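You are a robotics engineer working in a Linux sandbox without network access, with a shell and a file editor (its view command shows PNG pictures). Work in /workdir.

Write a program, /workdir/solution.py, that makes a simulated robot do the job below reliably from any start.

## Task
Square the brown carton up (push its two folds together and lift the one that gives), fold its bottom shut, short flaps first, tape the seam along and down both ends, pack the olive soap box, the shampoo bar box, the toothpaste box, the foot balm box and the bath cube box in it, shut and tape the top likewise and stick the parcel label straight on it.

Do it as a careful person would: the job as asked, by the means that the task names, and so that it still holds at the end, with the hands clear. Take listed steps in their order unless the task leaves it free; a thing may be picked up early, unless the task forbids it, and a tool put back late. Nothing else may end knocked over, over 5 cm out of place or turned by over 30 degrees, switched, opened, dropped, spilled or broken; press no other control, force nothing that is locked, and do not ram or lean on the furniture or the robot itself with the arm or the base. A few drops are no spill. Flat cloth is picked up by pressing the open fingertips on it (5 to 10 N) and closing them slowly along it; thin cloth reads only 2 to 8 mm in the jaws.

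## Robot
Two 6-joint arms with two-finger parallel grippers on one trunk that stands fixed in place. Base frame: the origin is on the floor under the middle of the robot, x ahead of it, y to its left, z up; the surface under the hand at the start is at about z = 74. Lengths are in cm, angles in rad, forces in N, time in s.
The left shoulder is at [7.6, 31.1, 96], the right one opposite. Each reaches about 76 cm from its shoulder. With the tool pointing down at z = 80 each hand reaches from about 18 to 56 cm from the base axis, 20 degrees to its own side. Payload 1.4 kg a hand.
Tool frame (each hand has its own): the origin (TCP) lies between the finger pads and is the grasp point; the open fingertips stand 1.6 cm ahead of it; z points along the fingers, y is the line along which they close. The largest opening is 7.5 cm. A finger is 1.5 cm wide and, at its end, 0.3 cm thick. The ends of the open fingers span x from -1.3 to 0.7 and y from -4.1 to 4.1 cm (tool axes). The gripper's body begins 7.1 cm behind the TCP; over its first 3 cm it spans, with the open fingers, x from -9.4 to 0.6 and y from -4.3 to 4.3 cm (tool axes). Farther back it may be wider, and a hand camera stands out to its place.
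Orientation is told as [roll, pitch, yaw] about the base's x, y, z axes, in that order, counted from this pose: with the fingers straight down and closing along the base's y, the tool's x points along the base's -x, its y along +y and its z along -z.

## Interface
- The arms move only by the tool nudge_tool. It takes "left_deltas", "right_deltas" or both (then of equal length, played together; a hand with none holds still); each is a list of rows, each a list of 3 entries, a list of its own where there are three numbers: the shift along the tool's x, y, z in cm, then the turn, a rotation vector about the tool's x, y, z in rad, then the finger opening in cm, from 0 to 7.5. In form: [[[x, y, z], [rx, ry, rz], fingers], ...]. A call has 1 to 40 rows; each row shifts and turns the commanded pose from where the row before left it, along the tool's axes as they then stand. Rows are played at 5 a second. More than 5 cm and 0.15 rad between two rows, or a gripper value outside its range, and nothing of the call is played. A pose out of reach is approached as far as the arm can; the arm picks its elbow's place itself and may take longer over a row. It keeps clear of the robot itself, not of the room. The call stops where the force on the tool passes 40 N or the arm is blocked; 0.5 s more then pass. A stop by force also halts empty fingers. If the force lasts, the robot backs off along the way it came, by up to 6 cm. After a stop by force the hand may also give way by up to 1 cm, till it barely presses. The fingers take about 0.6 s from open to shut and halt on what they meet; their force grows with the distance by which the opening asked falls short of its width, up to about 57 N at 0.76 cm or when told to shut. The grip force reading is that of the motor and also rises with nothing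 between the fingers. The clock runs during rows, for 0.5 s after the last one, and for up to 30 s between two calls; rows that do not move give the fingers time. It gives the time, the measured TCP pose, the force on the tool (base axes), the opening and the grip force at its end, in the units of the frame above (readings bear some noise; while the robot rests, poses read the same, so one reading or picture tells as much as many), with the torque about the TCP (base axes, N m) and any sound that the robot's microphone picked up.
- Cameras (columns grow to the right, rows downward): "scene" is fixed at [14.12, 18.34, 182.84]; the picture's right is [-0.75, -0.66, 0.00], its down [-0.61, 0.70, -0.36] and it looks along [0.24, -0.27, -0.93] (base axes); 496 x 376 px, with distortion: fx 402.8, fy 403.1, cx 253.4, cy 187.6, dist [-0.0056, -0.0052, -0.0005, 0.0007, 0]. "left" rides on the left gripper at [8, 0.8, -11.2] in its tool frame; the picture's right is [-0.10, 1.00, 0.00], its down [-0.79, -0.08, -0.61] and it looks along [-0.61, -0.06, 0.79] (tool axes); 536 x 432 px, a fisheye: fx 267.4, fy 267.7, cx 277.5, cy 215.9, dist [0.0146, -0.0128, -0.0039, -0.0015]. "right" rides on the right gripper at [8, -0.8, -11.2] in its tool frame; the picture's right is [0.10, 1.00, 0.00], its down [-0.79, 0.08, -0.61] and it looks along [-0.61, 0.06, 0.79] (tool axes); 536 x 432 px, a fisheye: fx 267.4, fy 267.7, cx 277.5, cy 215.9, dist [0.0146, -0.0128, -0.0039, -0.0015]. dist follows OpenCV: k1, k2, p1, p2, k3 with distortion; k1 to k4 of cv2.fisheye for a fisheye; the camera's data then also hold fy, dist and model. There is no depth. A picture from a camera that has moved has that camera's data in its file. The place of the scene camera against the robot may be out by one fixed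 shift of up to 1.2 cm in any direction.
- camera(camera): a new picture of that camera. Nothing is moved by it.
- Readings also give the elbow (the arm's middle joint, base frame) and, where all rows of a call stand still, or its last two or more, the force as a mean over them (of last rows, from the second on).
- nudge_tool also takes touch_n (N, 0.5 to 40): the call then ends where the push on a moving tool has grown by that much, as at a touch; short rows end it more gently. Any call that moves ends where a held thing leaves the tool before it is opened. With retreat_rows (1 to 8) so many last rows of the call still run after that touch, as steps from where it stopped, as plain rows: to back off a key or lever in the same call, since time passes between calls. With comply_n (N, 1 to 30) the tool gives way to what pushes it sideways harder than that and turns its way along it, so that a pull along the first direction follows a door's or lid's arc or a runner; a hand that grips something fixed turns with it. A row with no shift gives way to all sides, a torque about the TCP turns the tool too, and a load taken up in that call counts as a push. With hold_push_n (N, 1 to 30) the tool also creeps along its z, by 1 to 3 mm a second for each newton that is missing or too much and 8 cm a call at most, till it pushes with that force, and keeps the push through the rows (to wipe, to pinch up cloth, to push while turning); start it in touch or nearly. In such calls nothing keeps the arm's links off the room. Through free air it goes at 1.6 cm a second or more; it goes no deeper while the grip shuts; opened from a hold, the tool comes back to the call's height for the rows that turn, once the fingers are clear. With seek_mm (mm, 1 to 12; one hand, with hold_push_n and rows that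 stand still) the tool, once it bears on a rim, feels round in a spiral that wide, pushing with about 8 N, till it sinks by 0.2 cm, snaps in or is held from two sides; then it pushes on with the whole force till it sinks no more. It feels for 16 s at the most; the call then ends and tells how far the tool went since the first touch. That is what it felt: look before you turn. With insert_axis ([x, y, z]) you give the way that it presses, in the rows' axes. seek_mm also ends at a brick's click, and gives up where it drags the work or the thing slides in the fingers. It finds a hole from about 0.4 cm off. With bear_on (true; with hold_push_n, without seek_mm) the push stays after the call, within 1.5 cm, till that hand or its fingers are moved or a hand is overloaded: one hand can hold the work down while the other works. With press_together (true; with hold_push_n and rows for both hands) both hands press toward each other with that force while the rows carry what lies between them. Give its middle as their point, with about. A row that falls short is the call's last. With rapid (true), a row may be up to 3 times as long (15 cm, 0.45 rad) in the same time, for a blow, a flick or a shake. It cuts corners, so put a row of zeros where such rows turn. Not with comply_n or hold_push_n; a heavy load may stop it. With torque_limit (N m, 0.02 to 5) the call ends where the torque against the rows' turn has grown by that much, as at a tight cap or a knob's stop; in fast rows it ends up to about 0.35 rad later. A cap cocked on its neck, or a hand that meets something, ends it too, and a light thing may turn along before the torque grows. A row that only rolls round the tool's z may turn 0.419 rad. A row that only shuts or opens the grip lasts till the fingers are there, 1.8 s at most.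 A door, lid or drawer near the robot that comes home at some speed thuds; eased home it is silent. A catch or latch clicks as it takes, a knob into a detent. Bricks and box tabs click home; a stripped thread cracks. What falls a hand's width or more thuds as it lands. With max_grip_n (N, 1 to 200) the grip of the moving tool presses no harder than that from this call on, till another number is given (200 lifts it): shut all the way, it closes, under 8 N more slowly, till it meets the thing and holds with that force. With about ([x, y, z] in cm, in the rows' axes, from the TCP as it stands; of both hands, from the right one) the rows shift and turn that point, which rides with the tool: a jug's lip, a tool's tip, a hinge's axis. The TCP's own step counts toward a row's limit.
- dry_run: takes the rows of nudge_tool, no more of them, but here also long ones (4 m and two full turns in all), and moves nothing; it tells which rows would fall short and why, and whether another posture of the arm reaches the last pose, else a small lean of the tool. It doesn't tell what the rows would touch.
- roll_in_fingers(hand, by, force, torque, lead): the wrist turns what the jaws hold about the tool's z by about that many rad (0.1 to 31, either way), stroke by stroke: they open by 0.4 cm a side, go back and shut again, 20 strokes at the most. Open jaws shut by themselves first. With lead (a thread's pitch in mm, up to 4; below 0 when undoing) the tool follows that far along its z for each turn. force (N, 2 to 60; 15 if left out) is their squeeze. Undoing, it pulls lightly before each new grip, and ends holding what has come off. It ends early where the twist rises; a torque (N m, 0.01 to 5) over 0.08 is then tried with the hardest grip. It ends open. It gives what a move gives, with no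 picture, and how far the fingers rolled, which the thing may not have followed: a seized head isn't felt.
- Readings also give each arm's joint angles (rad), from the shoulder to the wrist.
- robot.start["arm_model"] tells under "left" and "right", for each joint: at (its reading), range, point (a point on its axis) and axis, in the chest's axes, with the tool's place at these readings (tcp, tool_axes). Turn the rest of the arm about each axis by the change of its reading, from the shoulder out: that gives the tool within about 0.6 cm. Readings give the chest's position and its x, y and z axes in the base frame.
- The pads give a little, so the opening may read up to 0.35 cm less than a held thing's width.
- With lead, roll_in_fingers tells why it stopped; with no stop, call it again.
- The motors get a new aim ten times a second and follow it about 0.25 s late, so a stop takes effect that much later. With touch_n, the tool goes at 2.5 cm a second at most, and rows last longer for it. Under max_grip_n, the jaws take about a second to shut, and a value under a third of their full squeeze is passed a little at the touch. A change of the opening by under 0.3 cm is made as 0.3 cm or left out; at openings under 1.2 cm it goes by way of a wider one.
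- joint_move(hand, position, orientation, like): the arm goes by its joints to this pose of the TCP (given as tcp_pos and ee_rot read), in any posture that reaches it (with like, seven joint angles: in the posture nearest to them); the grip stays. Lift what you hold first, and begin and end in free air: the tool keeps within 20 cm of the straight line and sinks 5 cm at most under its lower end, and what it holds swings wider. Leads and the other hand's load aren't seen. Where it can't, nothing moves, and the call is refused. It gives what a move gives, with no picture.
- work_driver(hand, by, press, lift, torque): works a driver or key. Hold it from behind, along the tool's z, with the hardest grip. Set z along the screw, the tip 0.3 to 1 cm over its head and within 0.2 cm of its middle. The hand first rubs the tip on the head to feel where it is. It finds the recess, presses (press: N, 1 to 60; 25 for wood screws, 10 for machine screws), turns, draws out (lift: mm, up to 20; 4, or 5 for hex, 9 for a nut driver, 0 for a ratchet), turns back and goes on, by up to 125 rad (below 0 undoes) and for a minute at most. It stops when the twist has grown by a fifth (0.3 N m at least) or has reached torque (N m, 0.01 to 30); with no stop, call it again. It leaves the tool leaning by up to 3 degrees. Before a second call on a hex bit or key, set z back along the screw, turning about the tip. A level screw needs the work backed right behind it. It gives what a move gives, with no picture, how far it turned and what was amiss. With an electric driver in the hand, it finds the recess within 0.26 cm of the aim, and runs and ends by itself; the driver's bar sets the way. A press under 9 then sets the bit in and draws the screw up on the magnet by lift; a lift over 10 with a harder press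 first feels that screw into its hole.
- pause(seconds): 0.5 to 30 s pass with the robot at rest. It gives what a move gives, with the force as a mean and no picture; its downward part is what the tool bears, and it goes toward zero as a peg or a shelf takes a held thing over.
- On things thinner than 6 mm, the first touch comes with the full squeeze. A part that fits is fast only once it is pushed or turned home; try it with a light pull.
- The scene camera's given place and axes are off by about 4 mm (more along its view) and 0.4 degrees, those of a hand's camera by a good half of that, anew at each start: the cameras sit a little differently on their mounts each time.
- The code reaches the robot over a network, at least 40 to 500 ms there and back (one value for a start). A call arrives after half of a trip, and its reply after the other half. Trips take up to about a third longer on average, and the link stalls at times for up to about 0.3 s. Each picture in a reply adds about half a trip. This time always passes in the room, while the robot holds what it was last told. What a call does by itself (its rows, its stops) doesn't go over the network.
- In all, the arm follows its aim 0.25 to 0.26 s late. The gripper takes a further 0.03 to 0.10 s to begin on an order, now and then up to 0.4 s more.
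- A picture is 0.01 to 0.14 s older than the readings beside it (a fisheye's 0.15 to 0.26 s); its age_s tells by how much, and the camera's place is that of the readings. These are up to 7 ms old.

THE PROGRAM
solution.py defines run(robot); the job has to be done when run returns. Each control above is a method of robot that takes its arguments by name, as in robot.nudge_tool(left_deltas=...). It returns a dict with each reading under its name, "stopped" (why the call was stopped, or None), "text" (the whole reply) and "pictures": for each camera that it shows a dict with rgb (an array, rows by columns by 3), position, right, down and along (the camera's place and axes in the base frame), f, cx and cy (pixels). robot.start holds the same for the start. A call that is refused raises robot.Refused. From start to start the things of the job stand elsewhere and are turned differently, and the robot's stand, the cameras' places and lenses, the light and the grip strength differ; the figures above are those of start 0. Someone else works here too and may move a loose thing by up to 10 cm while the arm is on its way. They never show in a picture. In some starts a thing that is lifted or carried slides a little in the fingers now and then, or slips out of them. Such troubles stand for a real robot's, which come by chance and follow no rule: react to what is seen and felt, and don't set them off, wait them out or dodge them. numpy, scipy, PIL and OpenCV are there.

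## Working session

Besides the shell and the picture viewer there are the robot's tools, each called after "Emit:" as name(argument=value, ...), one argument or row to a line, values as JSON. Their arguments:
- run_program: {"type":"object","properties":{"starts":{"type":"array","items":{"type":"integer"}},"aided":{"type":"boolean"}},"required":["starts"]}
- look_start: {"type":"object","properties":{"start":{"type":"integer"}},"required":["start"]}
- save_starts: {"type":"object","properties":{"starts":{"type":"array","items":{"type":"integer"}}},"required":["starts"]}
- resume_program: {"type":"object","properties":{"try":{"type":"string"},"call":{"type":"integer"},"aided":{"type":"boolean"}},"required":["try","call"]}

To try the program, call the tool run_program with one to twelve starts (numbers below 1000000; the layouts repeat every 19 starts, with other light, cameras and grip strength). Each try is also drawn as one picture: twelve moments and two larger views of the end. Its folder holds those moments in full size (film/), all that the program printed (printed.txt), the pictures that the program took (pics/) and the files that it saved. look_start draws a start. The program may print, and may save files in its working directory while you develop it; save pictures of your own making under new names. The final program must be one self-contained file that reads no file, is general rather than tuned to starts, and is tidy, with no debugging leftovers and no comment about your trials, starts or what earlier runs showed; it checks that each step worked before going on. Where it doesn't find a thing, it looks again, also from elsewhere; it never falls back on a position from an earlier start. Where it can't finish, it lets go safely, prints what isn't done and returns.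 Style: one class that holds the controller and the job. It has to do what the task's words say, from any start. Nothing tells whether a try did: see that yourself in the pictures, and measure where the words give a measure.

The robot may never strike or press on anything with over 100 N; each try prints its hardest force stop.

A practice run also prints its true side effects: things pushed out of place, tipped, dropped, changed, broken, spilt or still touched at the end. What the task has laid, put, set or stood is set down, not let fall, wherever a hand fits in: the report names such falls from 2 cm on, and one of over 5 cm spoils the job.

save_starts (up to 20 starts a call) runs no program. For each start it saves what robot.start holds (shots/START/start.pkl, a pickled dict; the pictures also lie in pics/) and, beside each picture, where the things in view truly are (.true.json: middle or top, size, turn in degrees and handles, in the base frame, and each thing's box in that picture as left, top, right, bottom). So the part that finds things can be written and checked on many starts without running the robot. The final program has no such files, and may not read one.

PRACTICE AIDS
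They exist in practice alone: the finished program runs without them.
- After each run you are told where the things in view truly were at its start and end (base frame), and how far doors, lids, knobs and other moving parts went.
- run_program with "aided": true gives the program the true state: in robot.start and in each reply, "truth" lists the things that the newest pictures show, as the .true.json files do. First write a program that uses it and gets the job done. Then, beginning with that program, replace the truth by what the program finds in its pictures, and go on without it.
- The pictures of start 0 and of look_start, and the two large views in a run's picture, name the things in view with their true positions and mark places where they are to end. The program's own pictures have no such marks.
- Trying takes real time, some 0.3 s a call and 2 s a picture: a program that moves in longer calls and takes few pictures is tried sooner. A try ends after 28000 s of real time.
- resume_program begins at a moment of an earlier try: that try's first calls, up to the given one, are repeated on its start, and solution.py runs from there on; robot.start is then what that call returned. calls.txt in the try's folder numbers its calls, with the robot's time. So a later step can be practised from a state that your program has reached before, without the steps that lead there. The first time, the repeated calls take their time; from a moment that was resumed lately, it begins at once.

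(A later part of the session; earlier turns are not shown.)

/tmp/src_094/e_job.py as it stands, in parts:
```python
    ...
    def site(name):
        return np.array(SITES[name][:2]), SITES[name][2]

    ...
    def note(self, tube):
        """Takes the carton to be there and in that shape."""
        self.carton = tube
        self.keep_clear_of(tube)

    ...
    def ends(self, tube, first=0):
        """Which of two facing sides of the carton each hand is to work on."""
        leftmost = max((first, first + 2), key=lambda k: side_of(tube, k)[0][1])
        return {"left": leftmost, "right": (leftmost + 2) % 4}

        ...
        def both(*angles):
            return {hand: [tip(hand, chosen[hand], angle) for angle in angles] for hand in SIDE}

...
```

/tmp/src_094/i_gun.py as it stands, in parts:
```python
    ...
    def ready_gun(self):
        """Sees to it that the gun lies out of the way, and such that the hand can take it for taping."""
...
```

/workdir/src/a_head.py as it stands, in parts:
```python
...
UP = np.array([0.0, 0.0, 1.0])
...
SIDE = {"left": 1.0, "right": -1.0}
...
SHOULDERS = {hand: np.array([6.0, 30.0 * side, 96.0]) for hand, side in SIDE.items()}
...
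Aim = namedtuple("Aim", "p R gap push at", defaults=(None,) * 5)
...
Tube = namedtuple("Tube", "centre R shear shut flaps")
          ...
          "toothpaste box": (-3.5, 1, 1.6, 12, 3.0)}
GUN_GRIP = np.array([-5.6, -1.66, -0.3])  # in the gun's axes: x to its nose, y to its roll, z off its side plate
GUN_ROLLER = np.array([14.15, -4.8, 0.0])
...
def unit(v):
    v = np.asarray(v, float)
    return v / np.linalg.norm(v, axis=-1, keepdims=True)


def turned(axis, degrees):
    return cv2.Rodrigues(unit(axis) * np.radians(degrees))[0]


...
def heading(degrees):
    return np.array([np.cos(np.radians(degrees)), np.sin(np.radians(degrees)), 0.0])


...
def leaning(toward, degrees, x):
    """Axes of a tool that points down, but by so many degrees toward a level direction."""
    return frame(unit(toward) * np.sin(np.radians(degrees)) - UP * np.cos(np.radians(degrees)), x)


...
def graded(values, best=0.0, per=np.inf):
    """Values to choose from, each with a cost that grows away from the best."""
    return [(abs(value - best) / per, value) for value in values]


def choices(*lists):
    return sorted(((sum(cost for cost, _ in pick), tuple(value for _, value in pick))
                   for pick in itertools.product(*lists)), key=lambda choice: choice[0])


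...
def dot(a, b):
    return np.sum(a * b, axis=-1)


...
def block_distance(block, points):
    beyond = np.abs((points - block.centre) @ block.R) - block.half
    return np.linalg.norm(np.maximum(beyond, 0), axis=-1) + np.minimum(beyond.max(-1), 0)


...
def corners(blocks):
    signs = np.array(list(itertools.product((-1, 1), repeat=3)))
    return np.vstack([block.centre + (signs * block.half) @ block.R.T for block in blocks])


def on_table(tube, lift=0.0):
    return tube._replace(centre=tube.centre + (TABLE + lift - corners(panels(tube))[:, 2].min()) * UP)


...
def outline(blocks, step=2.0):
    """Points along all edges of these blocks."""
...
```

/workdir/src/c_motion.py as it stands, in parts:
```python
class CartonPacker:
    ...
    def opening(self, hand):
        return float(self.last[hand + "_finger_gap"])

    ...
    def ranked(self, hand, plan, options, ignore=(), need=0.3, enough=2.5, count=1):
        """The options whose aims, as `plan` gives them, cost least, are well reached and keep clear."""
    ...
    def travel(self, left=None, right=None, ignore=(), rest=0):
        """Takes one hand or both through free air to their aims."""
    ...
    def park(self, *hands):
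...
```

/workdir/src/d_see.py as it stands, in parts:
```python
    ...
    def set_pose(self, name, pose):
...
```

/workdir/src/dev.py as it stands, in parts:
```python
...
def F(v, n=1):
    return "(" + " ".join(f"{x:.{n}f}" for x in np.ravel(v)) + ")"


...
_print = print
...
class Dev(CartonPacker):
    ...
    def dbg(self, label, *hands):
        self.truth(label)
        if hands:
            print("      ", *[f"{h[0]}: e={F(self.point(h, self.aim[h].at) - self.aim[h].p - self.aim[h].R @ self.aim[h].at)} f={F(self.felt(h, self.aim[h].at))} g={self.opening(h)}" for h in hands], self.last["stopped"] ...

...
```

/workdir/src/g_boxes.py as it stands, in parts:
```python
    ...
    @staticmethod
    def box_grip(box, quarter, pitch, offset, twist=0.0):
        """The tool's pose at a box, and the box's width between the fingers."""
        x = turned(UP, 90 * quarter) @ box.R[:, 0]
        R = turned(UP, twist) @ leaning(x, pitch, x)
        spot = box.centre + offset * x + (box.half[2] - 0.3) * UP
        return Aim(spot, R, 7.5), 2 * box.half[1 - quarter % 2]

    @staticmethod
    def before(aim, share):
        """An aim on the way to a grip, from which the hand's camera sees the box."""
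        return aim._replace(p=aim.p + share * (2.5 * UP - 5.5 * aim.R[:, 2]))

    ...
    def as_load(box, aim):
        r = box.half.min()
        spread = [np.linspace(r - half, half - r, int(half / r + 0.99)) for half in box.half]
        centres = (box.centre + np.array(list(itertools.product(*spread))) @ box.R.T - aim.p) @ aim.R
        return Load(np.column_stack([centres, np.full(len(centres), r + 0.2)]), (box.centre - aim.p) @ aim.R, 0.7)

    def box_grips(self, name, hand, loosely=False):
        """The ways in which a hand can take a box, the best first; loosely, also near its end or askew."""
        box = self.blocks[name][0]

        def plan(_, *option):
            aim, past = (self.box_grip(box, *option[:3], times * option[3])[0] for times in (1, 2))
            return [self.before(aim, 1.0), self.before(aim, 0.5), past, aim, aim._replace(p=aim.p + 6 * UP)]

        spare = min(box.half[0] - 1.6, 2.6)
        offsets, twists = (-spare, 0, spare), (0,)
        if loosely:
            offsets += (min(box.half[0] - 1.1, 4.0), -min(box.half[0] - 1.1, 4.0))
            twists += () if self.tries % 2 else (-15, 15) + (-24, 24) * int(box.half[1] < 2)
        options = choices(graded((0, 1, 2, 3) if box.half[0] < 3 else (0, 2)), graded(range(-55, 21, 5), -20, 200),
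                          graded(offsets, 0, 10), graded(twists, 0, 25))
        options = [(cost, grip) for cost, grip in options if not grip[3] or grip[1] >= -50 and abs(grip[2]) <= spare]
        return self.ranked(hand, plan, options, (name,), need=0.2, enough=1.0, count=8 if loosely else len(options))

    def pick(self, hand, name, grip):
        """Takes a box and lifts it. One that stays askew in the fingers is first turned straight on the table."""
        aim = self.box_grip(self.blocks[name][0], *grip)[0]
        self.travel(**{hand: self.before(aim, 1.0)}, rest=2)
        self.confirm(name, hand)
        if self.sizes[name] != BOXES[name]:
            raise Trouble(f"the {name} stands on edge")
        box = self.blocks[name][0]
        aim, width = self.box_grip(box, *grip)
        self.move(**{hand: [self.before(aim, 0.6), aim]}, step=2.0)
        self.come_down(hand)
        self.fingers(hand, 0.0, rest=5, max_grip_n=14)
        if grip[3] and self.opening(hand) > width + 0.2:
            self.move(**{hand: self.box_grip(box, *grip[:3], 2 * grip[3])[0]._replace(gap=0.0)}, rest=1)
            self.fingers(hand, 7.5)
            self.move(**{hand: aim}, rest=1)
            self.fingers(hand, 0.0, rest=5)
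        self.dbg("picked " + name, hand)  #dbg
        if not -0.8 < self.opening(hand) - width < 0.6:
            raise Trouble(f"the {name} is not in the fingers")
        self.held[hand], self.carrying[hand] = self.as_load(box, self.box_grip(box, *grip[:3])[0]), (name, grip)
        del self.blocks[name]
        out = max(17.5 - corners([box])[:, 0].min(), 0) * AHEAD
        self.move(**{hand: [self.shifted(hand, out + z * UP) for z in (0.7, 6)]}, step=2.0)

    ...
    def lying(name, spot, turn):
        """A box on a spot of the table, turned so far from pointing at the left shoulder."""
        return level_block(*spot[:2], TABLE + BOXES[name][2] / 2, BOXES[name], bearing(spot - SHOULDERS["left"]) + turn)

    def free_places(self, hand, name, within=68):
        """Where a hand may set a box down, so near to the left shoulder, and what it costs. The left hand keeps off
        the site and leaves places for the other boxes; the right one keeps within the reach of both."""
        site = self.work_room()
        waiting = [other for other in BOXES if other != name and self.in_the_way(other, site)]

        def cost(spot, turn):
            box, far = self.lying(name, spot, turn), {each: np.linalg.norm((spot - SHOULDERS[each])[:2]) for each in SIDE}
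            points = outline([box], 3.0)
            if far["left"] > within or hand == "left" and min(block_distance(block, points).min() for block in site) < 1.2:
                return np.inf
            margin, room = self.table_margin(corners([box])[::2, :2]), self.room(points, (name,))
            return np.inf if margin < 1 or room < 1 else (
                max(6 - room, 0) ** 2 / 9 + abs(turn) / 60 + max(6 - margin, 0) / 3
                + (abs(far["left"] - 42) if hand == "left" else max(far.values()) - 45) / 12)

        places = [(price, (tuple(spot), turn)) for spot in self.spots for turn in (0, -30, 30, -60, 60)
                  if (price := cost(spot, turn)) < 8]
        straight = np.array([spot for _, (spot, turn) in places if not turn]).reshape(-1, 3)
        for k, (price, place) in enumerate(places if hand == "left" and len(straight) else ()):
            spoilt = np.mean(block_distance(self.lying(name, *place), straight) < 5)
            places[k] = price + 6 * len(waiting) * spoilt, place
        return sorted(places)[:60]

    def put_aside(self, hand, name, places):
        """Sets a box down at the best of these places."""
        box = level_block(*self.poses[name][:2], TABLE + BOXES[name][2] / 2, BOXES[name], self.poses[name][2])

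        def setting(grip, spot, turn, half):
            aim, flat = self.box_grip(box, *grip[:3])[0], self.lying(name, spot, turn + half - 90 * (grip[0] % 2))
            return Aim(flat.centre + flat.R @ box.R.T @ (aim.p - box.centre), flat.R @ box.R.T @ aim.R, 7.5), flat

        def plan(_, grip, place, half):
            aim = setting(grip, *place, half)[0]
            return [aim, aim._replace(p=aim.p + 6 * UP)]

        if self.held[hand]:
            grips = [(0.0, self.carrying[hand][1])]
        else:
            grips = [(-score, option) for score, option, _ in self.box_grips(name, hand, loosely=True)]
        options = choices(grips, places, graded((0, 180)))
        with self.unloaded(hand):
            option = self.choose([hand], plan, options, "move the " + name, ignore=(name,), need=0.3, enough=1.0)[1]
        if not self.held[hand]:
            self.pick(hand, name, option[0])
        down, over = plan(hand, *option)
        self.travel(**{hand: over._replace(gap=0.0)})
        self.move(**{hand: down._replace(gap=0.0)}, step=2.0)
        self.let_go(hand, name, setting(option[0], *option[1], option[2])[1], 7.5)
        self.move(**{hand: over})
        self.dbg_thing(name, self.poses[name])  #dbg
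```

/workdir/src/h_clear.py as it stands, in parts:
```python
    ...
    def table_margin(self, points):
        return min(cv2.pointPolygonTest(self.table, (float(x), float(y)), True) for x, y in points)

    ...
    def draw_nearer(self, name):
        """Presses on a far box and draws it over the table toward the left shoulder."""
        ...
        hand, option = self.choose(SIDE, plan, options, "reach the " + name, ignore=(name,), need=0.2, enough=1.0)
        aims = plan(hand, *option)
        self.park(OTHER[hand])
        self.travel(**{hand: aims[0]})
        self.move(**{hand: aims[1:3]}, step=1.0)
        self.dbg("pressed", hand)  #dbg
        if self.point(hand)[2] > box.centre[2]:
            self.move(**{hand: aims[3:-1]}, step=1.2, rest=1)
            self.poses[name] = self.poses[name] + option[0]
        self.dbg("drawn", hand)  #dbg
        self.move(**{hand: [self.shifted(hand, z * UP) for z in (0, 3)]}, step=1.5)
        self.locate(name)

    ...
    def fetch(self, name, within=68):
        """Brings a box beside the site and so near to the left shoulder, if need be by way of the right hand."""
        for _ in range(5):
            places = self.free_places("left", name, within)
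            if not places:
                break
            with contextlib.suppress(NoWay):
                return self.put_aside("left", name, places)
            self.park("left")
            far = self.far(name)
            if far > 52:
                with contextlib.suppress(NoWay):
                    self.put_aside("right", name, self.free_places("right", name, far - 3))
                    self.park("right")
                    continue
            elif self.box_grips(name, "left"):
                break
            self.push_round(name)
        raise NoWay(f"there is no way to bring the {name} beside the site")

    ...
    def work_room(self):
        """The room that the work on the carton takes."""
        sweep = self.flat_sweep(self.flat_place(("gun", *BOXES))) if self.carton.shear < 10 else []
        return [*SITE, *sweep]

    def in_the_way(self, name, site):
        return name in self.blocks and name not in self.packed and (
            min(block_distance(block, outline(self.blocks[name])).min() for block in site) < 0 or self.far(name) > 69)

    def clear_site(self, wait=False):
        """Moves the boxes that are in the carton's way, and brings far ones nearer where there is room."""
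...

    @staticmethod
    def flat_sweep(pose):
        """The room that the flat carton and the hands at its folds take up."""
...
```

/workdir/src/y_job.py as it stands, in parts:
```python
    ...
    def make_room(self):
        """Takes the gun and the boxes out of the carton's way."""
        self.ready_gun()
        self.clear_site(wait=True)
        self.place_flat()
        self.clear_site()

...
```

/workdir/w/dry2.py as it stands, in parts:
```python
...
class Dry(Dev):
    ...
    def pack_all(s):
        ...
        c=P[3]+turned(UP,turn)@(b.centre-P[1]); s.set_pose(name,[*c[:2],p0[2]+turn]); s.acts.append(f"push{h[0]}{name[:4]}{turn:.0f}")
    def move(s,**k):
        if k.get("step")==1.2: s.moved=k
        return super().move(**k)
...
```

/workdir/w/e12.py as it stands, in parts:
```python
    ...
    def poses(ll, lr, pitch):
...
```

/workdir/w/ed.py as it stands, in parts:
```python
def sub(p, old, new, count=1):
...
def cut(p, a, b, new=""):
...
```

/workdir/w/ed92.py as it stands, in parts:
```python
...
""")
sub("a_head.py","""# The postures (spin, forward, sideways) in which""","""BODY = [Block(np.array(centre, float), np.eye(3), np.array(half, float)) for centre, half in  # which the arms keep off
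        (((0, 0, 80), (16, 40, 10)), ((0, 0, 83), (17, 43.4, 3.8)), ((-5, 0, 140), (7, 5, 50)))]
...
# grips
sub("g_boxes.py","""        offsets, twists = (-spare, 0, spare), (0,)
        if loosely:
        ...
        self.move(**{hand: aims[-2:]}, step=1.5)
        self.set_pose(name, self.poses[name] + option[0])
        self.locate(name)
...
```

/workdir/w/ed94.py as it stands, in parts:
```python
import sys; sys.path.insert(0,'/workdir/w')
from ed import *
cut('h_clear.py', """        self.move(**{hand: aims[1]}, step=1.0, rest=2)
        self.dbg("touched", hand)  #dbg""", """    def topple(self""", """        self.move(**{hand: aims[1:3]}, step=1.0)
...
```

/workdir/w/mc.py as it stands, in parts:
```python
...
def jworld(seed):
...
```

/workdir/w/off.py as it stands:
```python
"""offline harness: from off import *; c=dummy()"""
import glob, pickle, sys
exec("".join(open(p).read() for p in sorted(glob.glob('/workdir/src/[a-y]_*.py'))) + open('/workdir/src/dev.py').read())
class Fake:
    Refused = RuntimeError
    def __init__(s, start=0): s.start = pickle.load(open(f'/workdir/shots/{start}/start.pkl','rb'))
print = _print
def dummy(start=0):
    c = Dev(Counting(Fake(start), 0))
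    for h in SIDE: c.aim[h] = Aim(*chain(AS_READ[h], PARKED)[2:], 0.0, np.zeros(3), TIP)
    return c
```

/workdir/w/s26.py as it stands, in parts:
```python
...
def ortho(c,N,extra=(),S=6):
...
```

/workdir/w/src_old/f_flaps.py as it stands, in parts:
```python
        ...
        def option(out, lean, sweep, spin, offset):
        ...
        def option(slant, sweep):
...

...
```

```bash
cd /workdir; cp -r src /tmp/src_100; cat > w/ed95.py <<'E'
import sys; sys.path.insert(0,'/workdir/w')
from ed import *
sub('h_clear.py', "self.poses[name] = self.poses[name] + option[0]", "self.set_pose(name, self.poses[name] + option[0])")
sub('h_clear.py', """                    self.park("right")
                    continue
            elif""", """                    self.park("right")
                    continue
                with contextlib.suppress(NoWay):
                    self.draw_nearer(name)
                    continue
            elif""")
sub('h_clear.py', "for _ in range(5):\n            places", "for _ in range(6):\n            places")
sub('g_boxes.py', "def box_grip(box, quarter, pitch, offset, twist=0.0):", "def box_grip(box, quarter, pitch, offset):")
cut('g_boxes.py', "        R = turned(UP, twist) @ leaning(x, pitch, x)", "    @staticmethod\n    def before", """        spot = box.centre + offset * x + (box.half[2] - 0.3) * UP
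        return Aim(spot, leaning(x, pitch, x), 7.5), 2 * box.half[1 - quarter % 2]

""")
cut('g_boxes.py', "    def box_grips(", "        self.travel(**{hand: self.before(aim, 1.0)}, rest=2)", '''    def box_grips(self, name, hand, loosely=False):
        """The ways in which a hand can take a box, the best first; loosely, also near its ends."""
        box = self.blocks[name][0]

        def plan(_, *grip):
            aim = self.box_grip(box, *grip)[0]
            return [self.before(aim, 1.0), self.before(aim, 0.5), aim, aim._replace(p=aim.p + 6 * UP)]

        spares = [min(box.half[0] - 1.6, 2.6)] + [min(box.half[0] - 1.1, 4.0)] * loosely
        options = choices(graded((0, 1, 2, 3) if box.half[0] < 3 else (0, 2)), graded(range(-55, 21, 5), -20, 200),
                          graded([0, *spares, *np.negative(spares)], 0, 10))
        return self.ranked(hand, plan, options, (name,), need=0.2, enough=1.0, count=8 if loosely else len(options))

    def pick(self, hand, name, grip):
        """Takes a box and lifts it."""
        aim = self.box_grip(self.blocks[name][0], *grip)[0]
''')
cut('g_boxes.py', "        if grip[3] and self.opening(hand) > width + 0.2:", '        self.dbg("picked "', '')
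import re
p='/workdir/src/g_boxes.py'; s=open(p).read()
s=s.replace("self.as_load(box, self.box_grip(box, *grip[:3])[0])","self.as_load(box, aim)").replace("*grip[:3]","*grip")
open(p,'w').write(s)
sub('../w/dry2.py', "    def move(s,**k):", "    def draw_nearer(s,name): p=s.poses[name]; super().draw_nearer(name); s.acts.append('pdraw'+name[:4]+F(s.poses[name]-p,0))\n    def move(s,**k):")
E
w/py ed95.py; cat > w/mc2.py <<'E'
"""make room and pack only"""
from mc import *
from off import _print
for seed in eval(sys.argv[1]):
    t0=time.time(); c=jworld(seed); res="ok"
    def stand():
        (place,yaw)=c.site("pack"); u=heading(yaw)
        c.note(on_table(Tube(np.array([*place,0.]),turned(UP,yaw),90.,True,(0,0,0,0))))
    for st in ("c.make_room()","stand()","c.pack_all()"):
        try: eval(st)
        except Trouble as e: res="TROUBLE "+st+" "+str(e)+" | "+" < ".join(f.name for f in traceback.extract_tb(e.__traceback__)[::-1][:4]); break
        except Exception: res="CRASH "+traceback.format_exc()[-400:]; break
    _print(seed,seed%19,res,*[a for a in c.acts if a[0] in "SApr" or a[0]=="[" and "robot in" not in a and "box" not in a],f"t={c.last['time_s']:.0f} cpu={time.time()-t0:.0f}",flush=True)
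E
export OMP_NUM_THREADS=1 OPENBLAS_NUM_THREADS=1; cd w; (timeout 560 python3 mc2.py "range(0,19,2)" > /tmp/a.txt 2>&1 & timeout 560 python3 mc2.py "range(1,19,2)" > /tmp/b.txt 2>&1; wait); cat /tmp/a.txt /tmp/b.txt | cut -c1-230
```

```text
0 0 ok t=370 cpu=13
2 2 ok t=373 cpu=14
4 4 ok t=358 cpu=13
   (no truth for gun )
6 6 ok r:foot t=382 cpu=17
   (no truth for gun )
8 8 ok t=388 cpu=15
   (no truth for gun )
10 10 ok pdrawoliv(0 18 0) pdrawoliv(-12 -7 0) t=445 cpu=18
12 12 ok t=390 cpu=15
   (no truth for gun )
14 14 ok r:foot t=402 cpu=20
   (no truth for gun )
16 16 ok pdrawtoot(-10 15 0) t=404 cpu=18
   (no truth for gun )
18 18 ok [r -1.3 feeder in move] t=346 cpu=20
1 1 ok t=355 cpu=16
3 3 ok t=299 cpu=13
5 5 ok t=330 cpu=14
   (no truth for gun )
7 7 ok t=394 cpu=15
9 9 ok pdrawoliv(-7 7 0) t=397 cpu=16
11 11 ok t=339 cpu=11
   (no truth for gun )
13 13 ok r:foot t=417 cpu=17
15 15 TROUBLE c.make_room() there is no way to reach the olive soap box | push_round < push_round < fetch < clear_site r:foot r:oliv t=171 cpu=22
17 17 ok pdrawbath(-6 -0 0) pdrawbath(-7 -7 0) t=440 cpu=19
```

```bash
cd /workdir/w; export OMP_NUM_THREADS=1 OPENBLAS_NUM_THREADS=1; cat s26.py | cut -c1-200; python3 dry2.py "[15]" "make_room()" -v 2>&1 | cut -c1-220 | tail -30; python3 s26.py 15
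```

```text
"""plan view (orthophoto) of a start: s26.py N"""
from dry2 import *
from off import _print
def ortho(c,N,extra=(),S=6):
    p=pickle.load(open(f'/workdir/shots/{N}/start.pkl','rb'))['pictures']['scene']
    X,Y=np.meshgrid(np.arange(100,-20,-1/S),np.arange(70,-80,-1/S),indexing='ij')
    px=project(c.view,np.stack([X,Y,0*X+TABLE],-1)).astype(np.float32)
    im=cv2.remap(np.ascontiguousarray(p['rgb'][...,::-1]),px[...,0],px[...,1],cv2.INTER_LINEAR)
    P=lambda q:(int((70-q[1])*S),int((100-q[0])*S))
    for x in range(-10,100,10): cv2.line(im,P((x,70)),P((x,67)),(0,255,255)); cv2.putText(im,str(x),P((x,66)),0,.4,(0,255,255))
    for y in range(-70,70,10): cv2.line(im,P((100,y)),P((97,y)),(0,255,255)); cv2.putText(im,str(y),P((95,y)),0,.4,(0,255,255))
    cv2.polylines(im,[np.array([P(q) for q in c.table.reshape(-1,2)])],True,(0,255,0))
    for s in SHOULDERS.values():
        for r in (50,68): cv2.circle(im,P(s),r*S,(255,200,0))
    for name,bl in list(c.blocks.items())+list(extra):
        if name in CARTON[1:]: continue
        for b in bl: cv2.polylines(im,[cv2.convexHull(np.array([P(q) for q in corners([b])]))],True,(0,0,255) if name in c.blocks else (255,0,255))
    return im
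if __name__=="__main__":
    N=int(sys.argv[1]); c=world(N)
    ex=[("s",c.flat_sweep([44.5,-11,-101])),("s2",[level_block(39.7,-7,80,(23.7,16.7,10),-33)])]
    cv2.imwrite('/workdir/w/m.png',ortho(c,N,ex))
    for k,v in c.poses.items(): _print(k,F(v,0))
   choose move the shampoo bar box [(-8.90, 'left', ((0, -20, 0), ((52.0, 22.5, 75.5), 0), 180))]
       l: e=(-0.0 0.0 0.0) f=(-0.0 0.0 0.0) g=5.6 
   laid[9] shampoo (52 22 171) at (52.0 22.5 170.7)
   choose move the toothpaste box [(-7.51, 'left', ((2, -25, 0), ((59.5, 27.5, 75.5), -30), 0))]
       l: e=(0.0 -0.0 -0.0) f=(-0.0 -0.0 0.0) g=3.6 
   laid[17] toothpa (60 28 -33) at (59.5 27.5 -32.7)
   choose move the bath cube box [(-8.77, 'left', ((0, -50, 0), ((67.0, 5.0, 75.5), 30), 180))]
       l: e=(-0.0 0.0 0.0) f=(-0.0 -0.0 0.0) g=4.6 
   laid[25] bath cu (67 5 -172) at (67.0 5.0 -172.3)
   choose reach the foot balm box [(-1.77, 'left', ((-17.50, 4.21, 0.0), 0, 90, 55)), (-1.51, 'right', ((-17.50, 4.21, 0.0), 0, 90, 45))]
       r: e=(-0.0 -0.0 -0.0) f=(-0.0 -0.0 -5.0) g=0.2 
       r: e=(-0.0 -0.0 0.0) f=(-1.8 0.4 -5.0) g=0.2 
   choose move the foot balm box [(-6.93, 'left', ((2, -20, 1.0), ((59.5, 20.0, 75.5), 0), 0))]
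       l: e=(-0.0 0.0 0.0) f=(0.0 -0.0 -0.0) g=5.0 
   laid[39] foot ba (60 20 -11) at (59.5 20.0 -10.6)
   choose move the olive soap box [(0.10, 'right', ((0, -30, 0), ((37.0, 0.0, 75.5), 0), 0))]
       r: e=(0.0 0.0 0.0) f=(0.0 0.0 -0.0) g=5.4 
   laid[48] olive s (37 0 -44) at (37.0 0.0 -44.1)
   choose move the olive soap box [(-4.76, 'left', ((2, -40, 0), ((67.0, 15.0, 75.5), 0), 0))]
       l: e=(-0.0 0.0 0.0) f=(0.0 -0.0 -0.0) g=5.4 
   laid[57] olive s (67 15 -14) at (67.0 15.0 -13.8)
   pair slide the carton -1.44 {'left': (16, 0, 180, 10), 'right': (12, 10, 180, -10)} ['(0.50 1.03)', '(0.11 0.83)']
       l: e=(0.0 0.0 -0.0) f=(-0.0 0.0 -7.0) g=2.0 r: e=(0.0 -0.0 0.0) f=(-0.0 0.0 -7.0) g=2.0 
       l: e=(-0.0 0.0 -0.0) f=(2.2 0.2 -7.0) g=2.0 r: e=(0.0 0.0 0.0) f=(2.2 0.3 -7.0) g=2.0 
15 ok l:sham l:toot l:bath [r -0.6 foot balm box in move] pdrawfoot(-18 4 0) l:foot r:oliv [r -1.6 olive soap box in move] l:oliv slide(44 -9 -98) t=190 calls=63 cpu=16
feeder (28 -47 -59)
gun (4 -56 -54)
flat (20 -24 -129)
olive soap box (63 -17 -175)
shampoo bar box (39 9 115)
toothpaste box (50 3 -65)
foot balm box (69 -4 -19)
bath cube box (43 -8 92)
leaflet (54 -39 -45)
```

```bash
cd /workdir/w; export OMP_NUM_THREADS=1 OPENBLAS_NUM_THREADS=1; python3 mc2.py "[15]" -v 2>&1 | grep -v "e=(" | cut -c1-220 | tail -16; (timeout 500 python3 mc2.py "range(100,150,2)" -m > /tmp/a.txt 2>&1 & timeout 500 python3 mc2.py "range(101,150,2)" -m > /tmp/b.txt 2>&1; wait); cat /tmp/a.txt /tmp/b.txt | grep -v "no truth" | cut -c1-230
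```

```text
   choose move the shampoo bar box [(-8.90, 'left', ((0, -20, 0), ((52.0, 22.5, 75.5), 0), 180))]
   laid[9] shampoo (52 22 171) at (52.0 22.5 170.7)
   choose move the toothpaste box [(-7.51, 'left', ((2, -25, 0), ((59.5, 27.5, 75.5), -30), 0))]
   laid[17] toothpa (60 28 -33) at (59.5 27.5 -32.7)
   choose move the bath cube box [(-8.91, 'left', ((0, -50, 0), ((67.0, 5.0, 75.5), 30), 180))]
   laid[25] bath cu (67 5 -172) at (67.0 5.0 -172.3)
   choose move the foot balm box [(-1.12, 'right', ((2, -55, 1.5), ((42.0, 0.0, 75.5), 0), 0))]
   laid[34] foot ba (42 0 -40) at (42.0 0.0 -39.8)
   choose move the foot balm box [(-8.10, 'left', ((2, -25, 0), ((62.0, 17.5, 75.5), 0), 0))]
   laid[43] foot ba (62 18 -13) at (62.0 17.5 -12.6)
   choose move the olive soap box [(0.13, 'right', ((0, -25, 0), ((37.0, 0.0, 75.5), 0), 0))]
   laid[52] olive s (37 0 -44) at (37.0 0.0 -44.1)
   pair slide the carton -1.78 {'left': (12, 5, 180, 20), 'right': (12, 10, 180, -20)} ['(0.33 0.91)', '(0.12 0.69)']
15 15 TROUBLE c.make_room() there is no way to reach the olive soap box | push_round < push_round < fetch < clear_site r:foot r:oliv t=171 cpu=23
100 5 ok t=367 cpu=15
102 7 ok t=333 cpu=14
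104 9 ok t=364 cpu=13
106 11 ok t=346 cpu=12
108 13 ok pdrawbath(-6 -1 0) pushlbath-20 pdrawtoot(-6 1 0) t=399 cpu=22
110 15 ok pdrawsham(-16 8 0) r:bath pushlbath-35 t=561 cpu=45
112 17 ok t=334 cpu=15
114 0 ok t=372 cpu=18
116 2 ok r:bath t=400 cpu=18
118 4 ok t=341 cpu=13
120 6 ok t=367 cpu=14
122 8 ok t=331 cpu=26
124 10 ok r:sham r:bath t=465 cpu=22
126 12 ok t=329 cpu=14
128 14 ok t=378 cpu=17
130 16 ok t=303 cpu=12
132 18 ok t=396 cpu=19
134 1 ok t=386 cpu=16
136 3 ok t=364 cpu=16
138 5 ok t=377 cpu=15
140 7 ok t=353 cpu=16
142 9 ok t=339 cpu=12
144 11 ok t=363 cpu=13
146 13 ok t=352 cpu=12
148 15 TROUBLE c.make_room() there is no way to bring the bath cube box beside the site | fetch < clear_site < make_room < <module> t=108 cpu=13
101 6 ok t=366 cpu=16
103 8 ok t=375 cpu=13
105 10 ok pdrawfoot(-9 16 0) t=368 cpu=16
107 12 ok t=341 cpu=15
109 14 ok t=371 cpu=16
111 16 ok pdrawbath(-6 2 0) pushlbath-20 t=341 cpu=18
113 18 ok [r -1.7 feeder in move] [r -0.0 feeder in move] t=394 cpu=21
115 1 ok r:oliv t=412 cpu=20
117 3 ok t=327 cpu=15
119 5 ok r:toot t=364 cpu=17
121 7 ok t=327 cpu=14
123 9 ok t=279 cpu=12
125 11 ok t=379 cpu=16
127 13 ok t=313 cpu=12
129 15 ok r:bath r:toot pdrawtoot(-10 3 0) pushroliv35 t=508 cpu=66
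131 17 ok t=322 cpu=14
133 0 ok r:toot t=391 cpu=17
135 2 ok pdrawbath(-2 18 0) pdrawbath(-4 5 0) t=395 cpu=18
137 4 ok t=385 cpu=16
139 6 ok t=385 cpu=14
141 8 ok t=389 cpu=16
143 10 ok t=387 cpu=15
145 12 ok t=349 cpu=13
147 14 ok t=310 cpu=15
149 16 ok t=369 cpu=15
```

View /workdir/w/m.png

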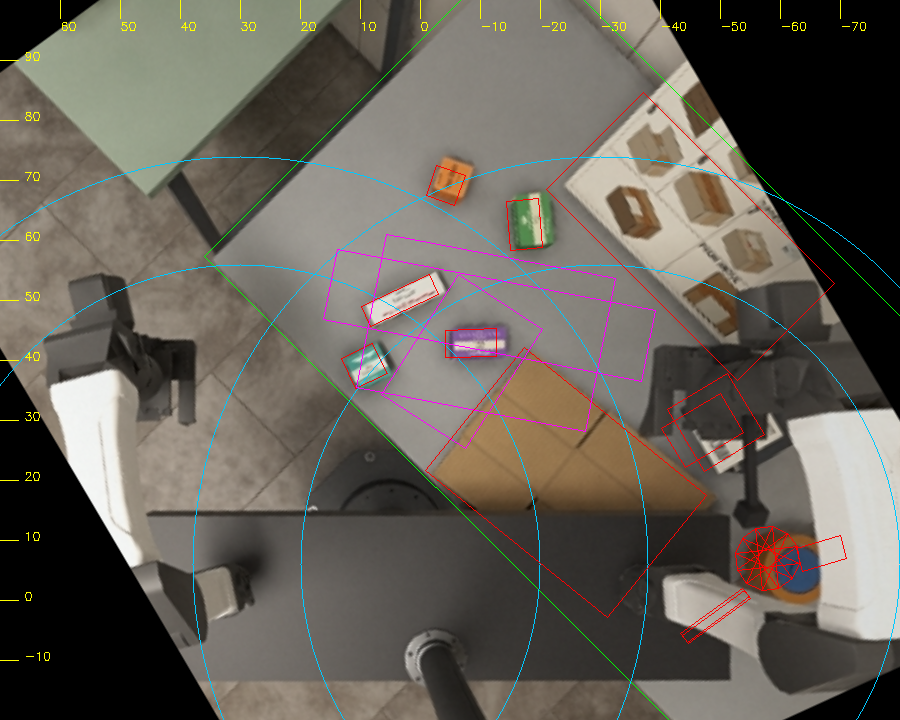

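```bash
cd /workdir/w; export OMP_NUM_THREADS=1 OPENBLAS_NUM_THREADS=1; cat > s30.py <<'E'
from mc import *
from s26 import ortho
from off import _print
c=jworld(int(sys.argv[1]))
try:
    c.ready_gun(); c.clear_site()
except Trouble as e: _print(e)
name=sys.argv[2]
pl=c.free_places("left",name)
_print(len(pl)); 
for p in pl[:12]: _print(F(p[0]),F(p[1][0]),p[1][1])
ex=[("s",c.work_room())]+[("p",[c.lying(name,*p[1])]) for p in pl[:3]]
cv2.imwrite('/workdir/w/m.png',ortho(c,15,ex)[50:500,100:600].repeat(2,0).repeat(2,1))
E
python3 s30.py 15 "olive soap box"
```

```text
there is no way to bring the olive soap box beside the site
2
(4.8) (69.5 12.5 75.5) 0
(5.9) (69.5 15.0 75.5) 0
```

View /workdir/w/m.png

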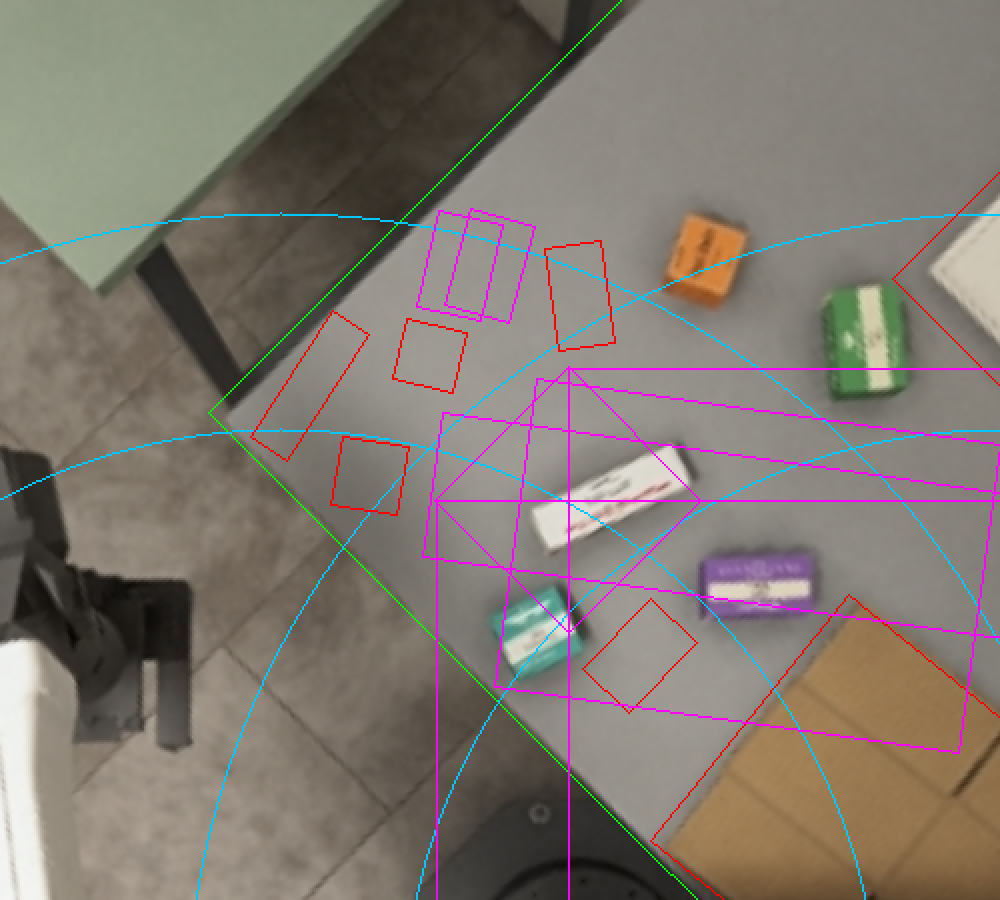

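```bash
cd /workdir/w; export OMP_NUM_THREADS=1 OPENBLAS_NUM_THREADS=1; cat > p2.sh <<'E'
#!/bin/bash
cd /workdir/w; export OMP_NUM_THREADS=1 OPENBLAS_NUM_THREADS=1
s=$1; l=$2; shift; shift
timeout 560 python3 $s "list($l)[::2]" "$@" > /tmp/a.txt 2>&1 & timeout 560 python3 $s "list($l)[1::2]" "$@" > /tmp/b.txt 2>&1; wait
cat /tmp/a.txt /tmp/b.txt | grep -v "no truth" | cut -c1-200
E
chmod +x p2.sh; ./p2.sh mc2.py "range(34,34+19*12,19)"
```

```text
34 15 ok r:oliv pdrawbath(-11 8 0) pushlbath35 pushlbath-65 pdrawbath(-6 2 0) t=586 cpu=50
72 15 TROUBLE c.make_room() there is no way to reach the olive soap box | push_round < push_round < fetch < clear_site pdrawfoot(-16 9 0) r:oliv t=165 cpu=23
110 15 ok r:oliv pushlbath-20 pushloliv0 pushloliv0 pushloliv0 pushloliv0 pushloliv0 pushloliv0 pushlbath39 pushlbath-20 t=682 cpu=77
148 15 ok r:oliv pdrawbath(-11 8 0) pushlbath35 pushlbath-65 pdrawbath(-6 2 0) t=586 cpu=50
186 15 ok r:oliv pdrawbath(-11 8 0) pushlbath35 pushlbath-65 pdrawbath(-6 2 0) t=586 cpu=48
224 15 TROUBLE c.make_room() there is no way to reach the olive soap box | push_round < push_round < fetch < clear_site pdrawfoot(-16 9 0) r:oliv t=166 cpu=23
53 15 TROUBLE c.make_room() there is no way to reach the olive soap box | push_round < push_round < fetch < clear_site pdrawfoot(-16 9 0) r:oliv t=166 cpu=24
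91 15 TROUBLE c.make_room() there is no way to reach the olive soap box | push_round < push_round < fetch < clear_site r:foot r:oliv t=170 cpu=23
129 15 TROUBLE c.make_room() there is no way to reach the olive soap box | push_round < push_round < fetch < clear_site r:foot r:oliv t=174 cpu=23
167 15 ok r:oliv pdrawbath(-11 8 0) pushlbath35 pushlbath-65 pdrawbath(-6 2 0) t=586 cpu=54
205 15 ok r:oliv pdrawbath(-11 8 0) pushlbath35 pushlbath-65 pdrawbath(-6 2 0) t=588 cpu=53
243 15 TROUBLE c.make_room() there is no way to reach the olive soap box | push_round < push_round < fetch < clear_site pdrawfoot(-16 9 0) r:oliv t=166 cpu=23
```

```bash
cd /workdir; cat > w/ed96.py <<'E'
import sys; sys.path.insert(0,'/workdir/w')
from ed import *
cut('g_boxes.py', "    def free_places(", "    def put_aside(", '''    def places_for(self, hand, name, within, turns):
        """Where a hand may set a box down, so near to the left shoulder, and what it costs. The left hand keeps off
        the site, the right one within the reach of both."""
        site = self.work_room()

        def cost(spot, turn):
            box, far = self.lying(name, spot, turn), {each: np.linalg.norm((spot - SHOULDERS[each])[:2]) for each in SIDE}
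            points = outline([box], 3.0)
            if far["left"] > within or hand == "left" and min(block_distance(block, points).min() for block in site) < 1.2:
                return np.inf
            margin, room = self.table_margin(corners([box])[::2, :2]), self.room(points, (name,))
            reach = abs(far["left"] - 42) + 50 * (far["left"] > REACHES[name]) if hand == "left" else max(far.values()) - 45
            return np.inf if margin < 1 or room < 1 else (
                max(5 - room, 0) ** 2 / 7 + abs(turn) / 60 + max(5 - margin, 0) / 3 + reach / 12)

        return sorted((price, (tuple(spot), turn)) for spot in self.spots for turn in turns if (price := cost(spot, turn)) < 12)

    def free_places(self, hand, name, within=68):
        """The places for a box, each with what it costs to find places for the other boxes after it."""
        site = self.work_room()
        waiting = {other: [(price, self.lying(other, *place)) for price, place in self.places_for(hand, other, 68, (0,))]
                   for other in REACHES if hand == "left" and other != name and self.in_the_way(other, site)}

        def hinders(box, other):
            """Whether the hand at the other box, whose camera hangs low where it reaches far, would meet this one."""
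            behind = 14.5 * (np.linalg.norm((other.centre - SHOULDERS["left"])[:2]) > 58)
            points = [(x, side * y, 0) for side in (-1, 1) for x, y in ((0, 4.2), (-behind, 1), other.half[:2], other.half[:2] * [-1, 1])]
            return block_distance(box, other.centre + np.array(points) @ other.R.T).min() < 1

        def rest(taken):
            total = 0.0
            for places in waiting.values():
                price, *box = next((place for place in places if not any(
                    hinders(place[1], box) or hinders(box, place[1]) for box in taken)), [14])
                total, taken = total + price, taken + box
            return total

        places = self.places_for(hand, name, within, (0, -30, 30, -60, 60))[:150]
        return sorted((price + rest([self.lying(name, *place)]), place) for price, place in places)[:60]

''')
sub('a_head.py', "GUN_GRIP = ", '''# How far from the left shoulder each box may lie for the grip with which it is packed.
REACHES = {"bath cube box": 56, "olive soap box": 58, "toothpaste box": 66, "foot balm box": 68, "shampoo bar box": 68}
GUN_GRIP = ''')
E
w/py ed96.py; cd w; python3 mc2.py "[15]" -v 2>&1 | grep -v "e=(" | cut -c1-220 | tail -36
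```

```text
   choose move the shampoo bar box [(-24.73, 'left', ((0, -30, 0), ((62.0, 15.0, 75.5), 0), 180))]
   laid[9] shampoo (62 15 165) at (62.0 15.0 165.0)
   choose move the toothpaste box [(-16.15, 'left', ((2, -20, 0), ((52.0, 25.0, 75.5), 60), 0))]
   laid[17] toothpa (52 25 54) at (52.0 25.0 53.8)
   choose move the bath cube box [(-14.31, 'left', ((0, -50, 0), ((69.5, 7.5, 75.5), 0), 180))]
   laid[25] bath cu (70 8 160) at (69.5 7.5 160.5)
   choose move the foot balm box [(-0.86, 'right', ((2, -55, 1.0), ((32.0, 0.0, 75.5), 0), 180))]
   laid[34] foot ba (32 0 131) at (32.0 0.0 130.9)
   choose move the foot balm box [(-17.56, 'left', ((0, -20, 0), ((57.0, 22.5, 75.5), -30), 180))]
   laid[43] foot ba (57 22 142) at (57.0 22.5 141.6)
   choose move the olive soap box [(0.27, 'right', ((0, -25, 0), ((34.5, 0.0, 75.5), 0), 0))]
   laid[52] olive s (34 0 -46) at (34.5 0.0 -46.5)
   pair slide the carton -1.78 {'left': (12, 5, 180, 20), 'right': (12, 10, 180, -20)} ['(0.33 0.91)', '(0.12 0.69)']
15 15 TROUBLE c.make_room() there is no way to reach the olive soap box | push_round < push_round < fetch < clear_site r:foot r:oliv t=176 cpu=28
```

```bash
cd /workdir/w; export OMP_NUM_THREADS=1 OPENBLAS_NUM_THREADS=1; cat > s31.py <<'E'
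from mc import *
from off import _print
c=jworld(15); c.ready_gun()
for n in REACHES:
    pl=c.places_for("left",n,68,(0,))
    _print(n,len(pl)," ".join(f"{p[1][0][0]:.0f},{p[1][0][1]:.0f}:{p[0]:.1f}" for p in pl))
_print(c.table.reshape(-1,2), len(c.spots))
E
python3 s31.py; sed -n '/def site/,/^$/p' ../src/e_job.py; sed -n '/^def table_outline/,/^def /p' ../src/b_sight.py
```

```text
bath cube box 23 57,20:0.8 57,22:1.0 60,20:1.0 54,22:1.3 60,22:1.5 57,25:1.5 60,25:2.1 57,28:2.1 64,15:5.7 64,12:5.8 62,20:5.9 67,12:6.0 67,10:6.0 64,18:6.1 67,8:6.1 70,10:6.2 70,8:6.3 67,15:6.3 62,22:6.4 70,12:6.5 64,20:6.7 67,18:6.9 70,15:7.1
olive soap box 21 57,22:1.0 60,20:1.0 54,22:1.4 60,22:1.6 57,25:1.6 62,20:1.8 60,25:2.1 62,22:2.3 64,15:5.7 64,12:5.8 67,12:6.0 67,10:6.0 67,8:6.1 64,18:6.2 70,10:6.2 70,8:6.3 67,15:6.4 70,12:6.6 64,20:6.7 67,18:7.0 70,15:7.2
toothpaste box 17 57,20:0.9 60,20:1.1 57,22:1.4 64,12:1.6 60,22:1.7 54,22:1.8 67,12:1.8 67,10:1.8 57,25:1.9 62,20:1.9 67,15:2.3 70,12:2.5 64,20:2.7 67,18:2.9 70,15:3.1 70,10:6.2 70,8:6.3
foot balm box 30 57,22:0.8 54,22:0.9 60,20:1.0 57,25:1.1 60,22:1.2 62,18:1.3 52,22:1.3 62,15:1.3 62,12:1.4 62,20:1.4 54,25:1.5 64,15:1.5 64,12:1.6 64,18:1.7 57,28:1.7 60,25:1.8 67,12:1.8 67,10:1.8 67,15:1.9 67,8:1.9 62,22:2.0 67,5:2.0 70,10:2.0 67,2:2.1 70,8:2.1 70,12:2.1 67,0:2.2 64,20:2.2 67,18:2.5 70,15:2.7
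shampoo bar box 27 57,22:0.8 54,22:1.1 57,25:1.3 62,18:1.3 62,15:1.3 60,22:1.3 62,12:1.4 52,22:1.5 64,15:1.5 62,20:1.6 64,12:1.6 54,25:1.7 67,12:1.8 64,18:1.8 67,10:1.8 57,28:1.8 60,25:1.9 67,8:1.9 67,15:2.0 70,10:2.0 70,8:2.1 62,22:2.1 70,12:2.3 64,20:2.4 67,18:2.6 67,5:2.8 70,15:2.8
[[ -41.666523  -63.04163 ]
 [  11.366487 -116.07464 ]
 [ 110.361435  -17.079689]
 [  57.328426   35.95332 ]] 500
    def site(name):
        return np.array(SITES[name][:2]), SITES[name][2]

def table_outline(view, known, yaw):
    """The corners of what shows of the table, or is known to lie on it; of a rectangle round that, if its yaw is known."""
    grey = (np.abs(cv2.GaussianBlur(view.tint, (0, 0), 1.5)).max(-1) < 0.035) & (np.abs(view.light + 0.13) < 0.35)
    shade, seen = from_above(view, grey, TABLE, (45, -10), 70, ())
    regions = ndimage.label(ndimage.binary_opening(shade * seen > 0.5, iterations=5))[0]
    largest = regions == 1 + np.bincount(regions.ravel())[1:].argmax()
    points = np.array([*np.argwhere(largest)[:, ::-1] / 3 + [45 - 70, -10 - 70], *known])
    if yaw is not None:
        axes = turned(UP, yaw)[:2, :2]
        points = np.array(list(itertools.product(*zip((points @ axes).min(0), (points @ axes).max(0))))) @ axes.T
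    return cv2.convexHull(np.float32(points))


def shadow_of(view, blocks):
```

```bash
cd /workdir; cp src/g_boxes.py /tmp/g_boxes_rollout.py; cat > w/ed97.py <<'E'
import sys; sys.path.insert(0,'/workdir/w')
from ed import *
old=open('/tmp/src_100/g_boxes.py').read()
a=old.index("    def free_places("); b=old.index("    def put_aside(")
cut('g_boxes.py', "    def places_for(", "    def put_aside(", old[a:b])
cut('a_head.py', "# How far from the left shoulder each box", "GUN_GRIP = ", "")
cut('g_boxes.py', "        for k, (price, place) in enumerate(places if hand", "        return sorted(places)[:60]", '''        back = (SHOULDERS["left"] - straight) * [1, 1, 0]
        cameras = straight + 14.5 * unit(back) * (dot(back, back) > 58 ** 2)[:, None]  # they hang low at far places
        for k, (price, place) in enumerate(places if hand == "left" and len(straight) else ()):
            box = self.lying(name, *place)
            spoilt = np.mean((block_distance(box, straight) < 5) | (block_distance(box, cameras) < 2.5))
            places[k] = price + 6 * len(waiting) * spoilt, place
''')
E
w/py ed97.py; cd w; ./p2.sh mc2.py "range(34,34+19*8,19)";  python3 mc2.py "[15]" -v 2>&1 | grep -v "e=(" | grep laid | cut -c1-220 | tail -36
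```

```text
34 15 TROUBLE c.make_room() there is no way to reach the olive soap box | push_round < push_round < fetch < clear_site r:oliv t=134 cpu=19
72 15 TROUBLE c.make_room() there is no way to reach the olive soap box | push_round < push_round < fetch < clear_site pdrawfoot(-16 9 0) r:oliv t=165 cpu=23
110 15 TROUBLE c.make_room() there is no way to reach the olive soap box | push_round < push_round < fetch < clear_site r:oliv t=136 cpu=20
148 15 TROUBLE c.make_room() there is no way to reach the olive soap box | push_round < push_round < fetch < clear_site r:oliv t=136 cpu=22
53 15 TROUBLE c.make_room() there is no way to reach the olive soap box | push_round < push_round < fetch < clear_site pdrawfoot(-16 9 0) r:oliv t=166 cpu=22
91 15 TROUBLE c.make_room() there is no way to reach the olive soap box | push_round < push_round < fetch < clear_site r:foot r:oliv t=169 cpu=23
129 15 TROUBLE c.make_room() there is no way to reach the olive soap box | push_round < push_round < fetch < clear_site r:foot r:oliv t=173 cpu=23
167 15 TROUBLE c.make_room() there is no way to reach the olive soap box | push_round < push_round < fetch < clear_site r:oliv t=137 cpu=22
   laid[9] shampoo (57 28 177) at (57.0 27.5 177.2)
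   laid[17] toothpa (70 8 -20) at (69.5 7.5 -19.5)
   laid[25] bath cu (67 18 168) at (67.0 17.5 168.4)
   laid[34] foot ba (42 0 -40) at (42.0 0.0 -39.8)
   laid[43] foot ba (50 22 -40) at (49.5 22.5 -39.8)
   laid[52] olive s (37 0 -44) at (37.0 0.0 -44.1)
```

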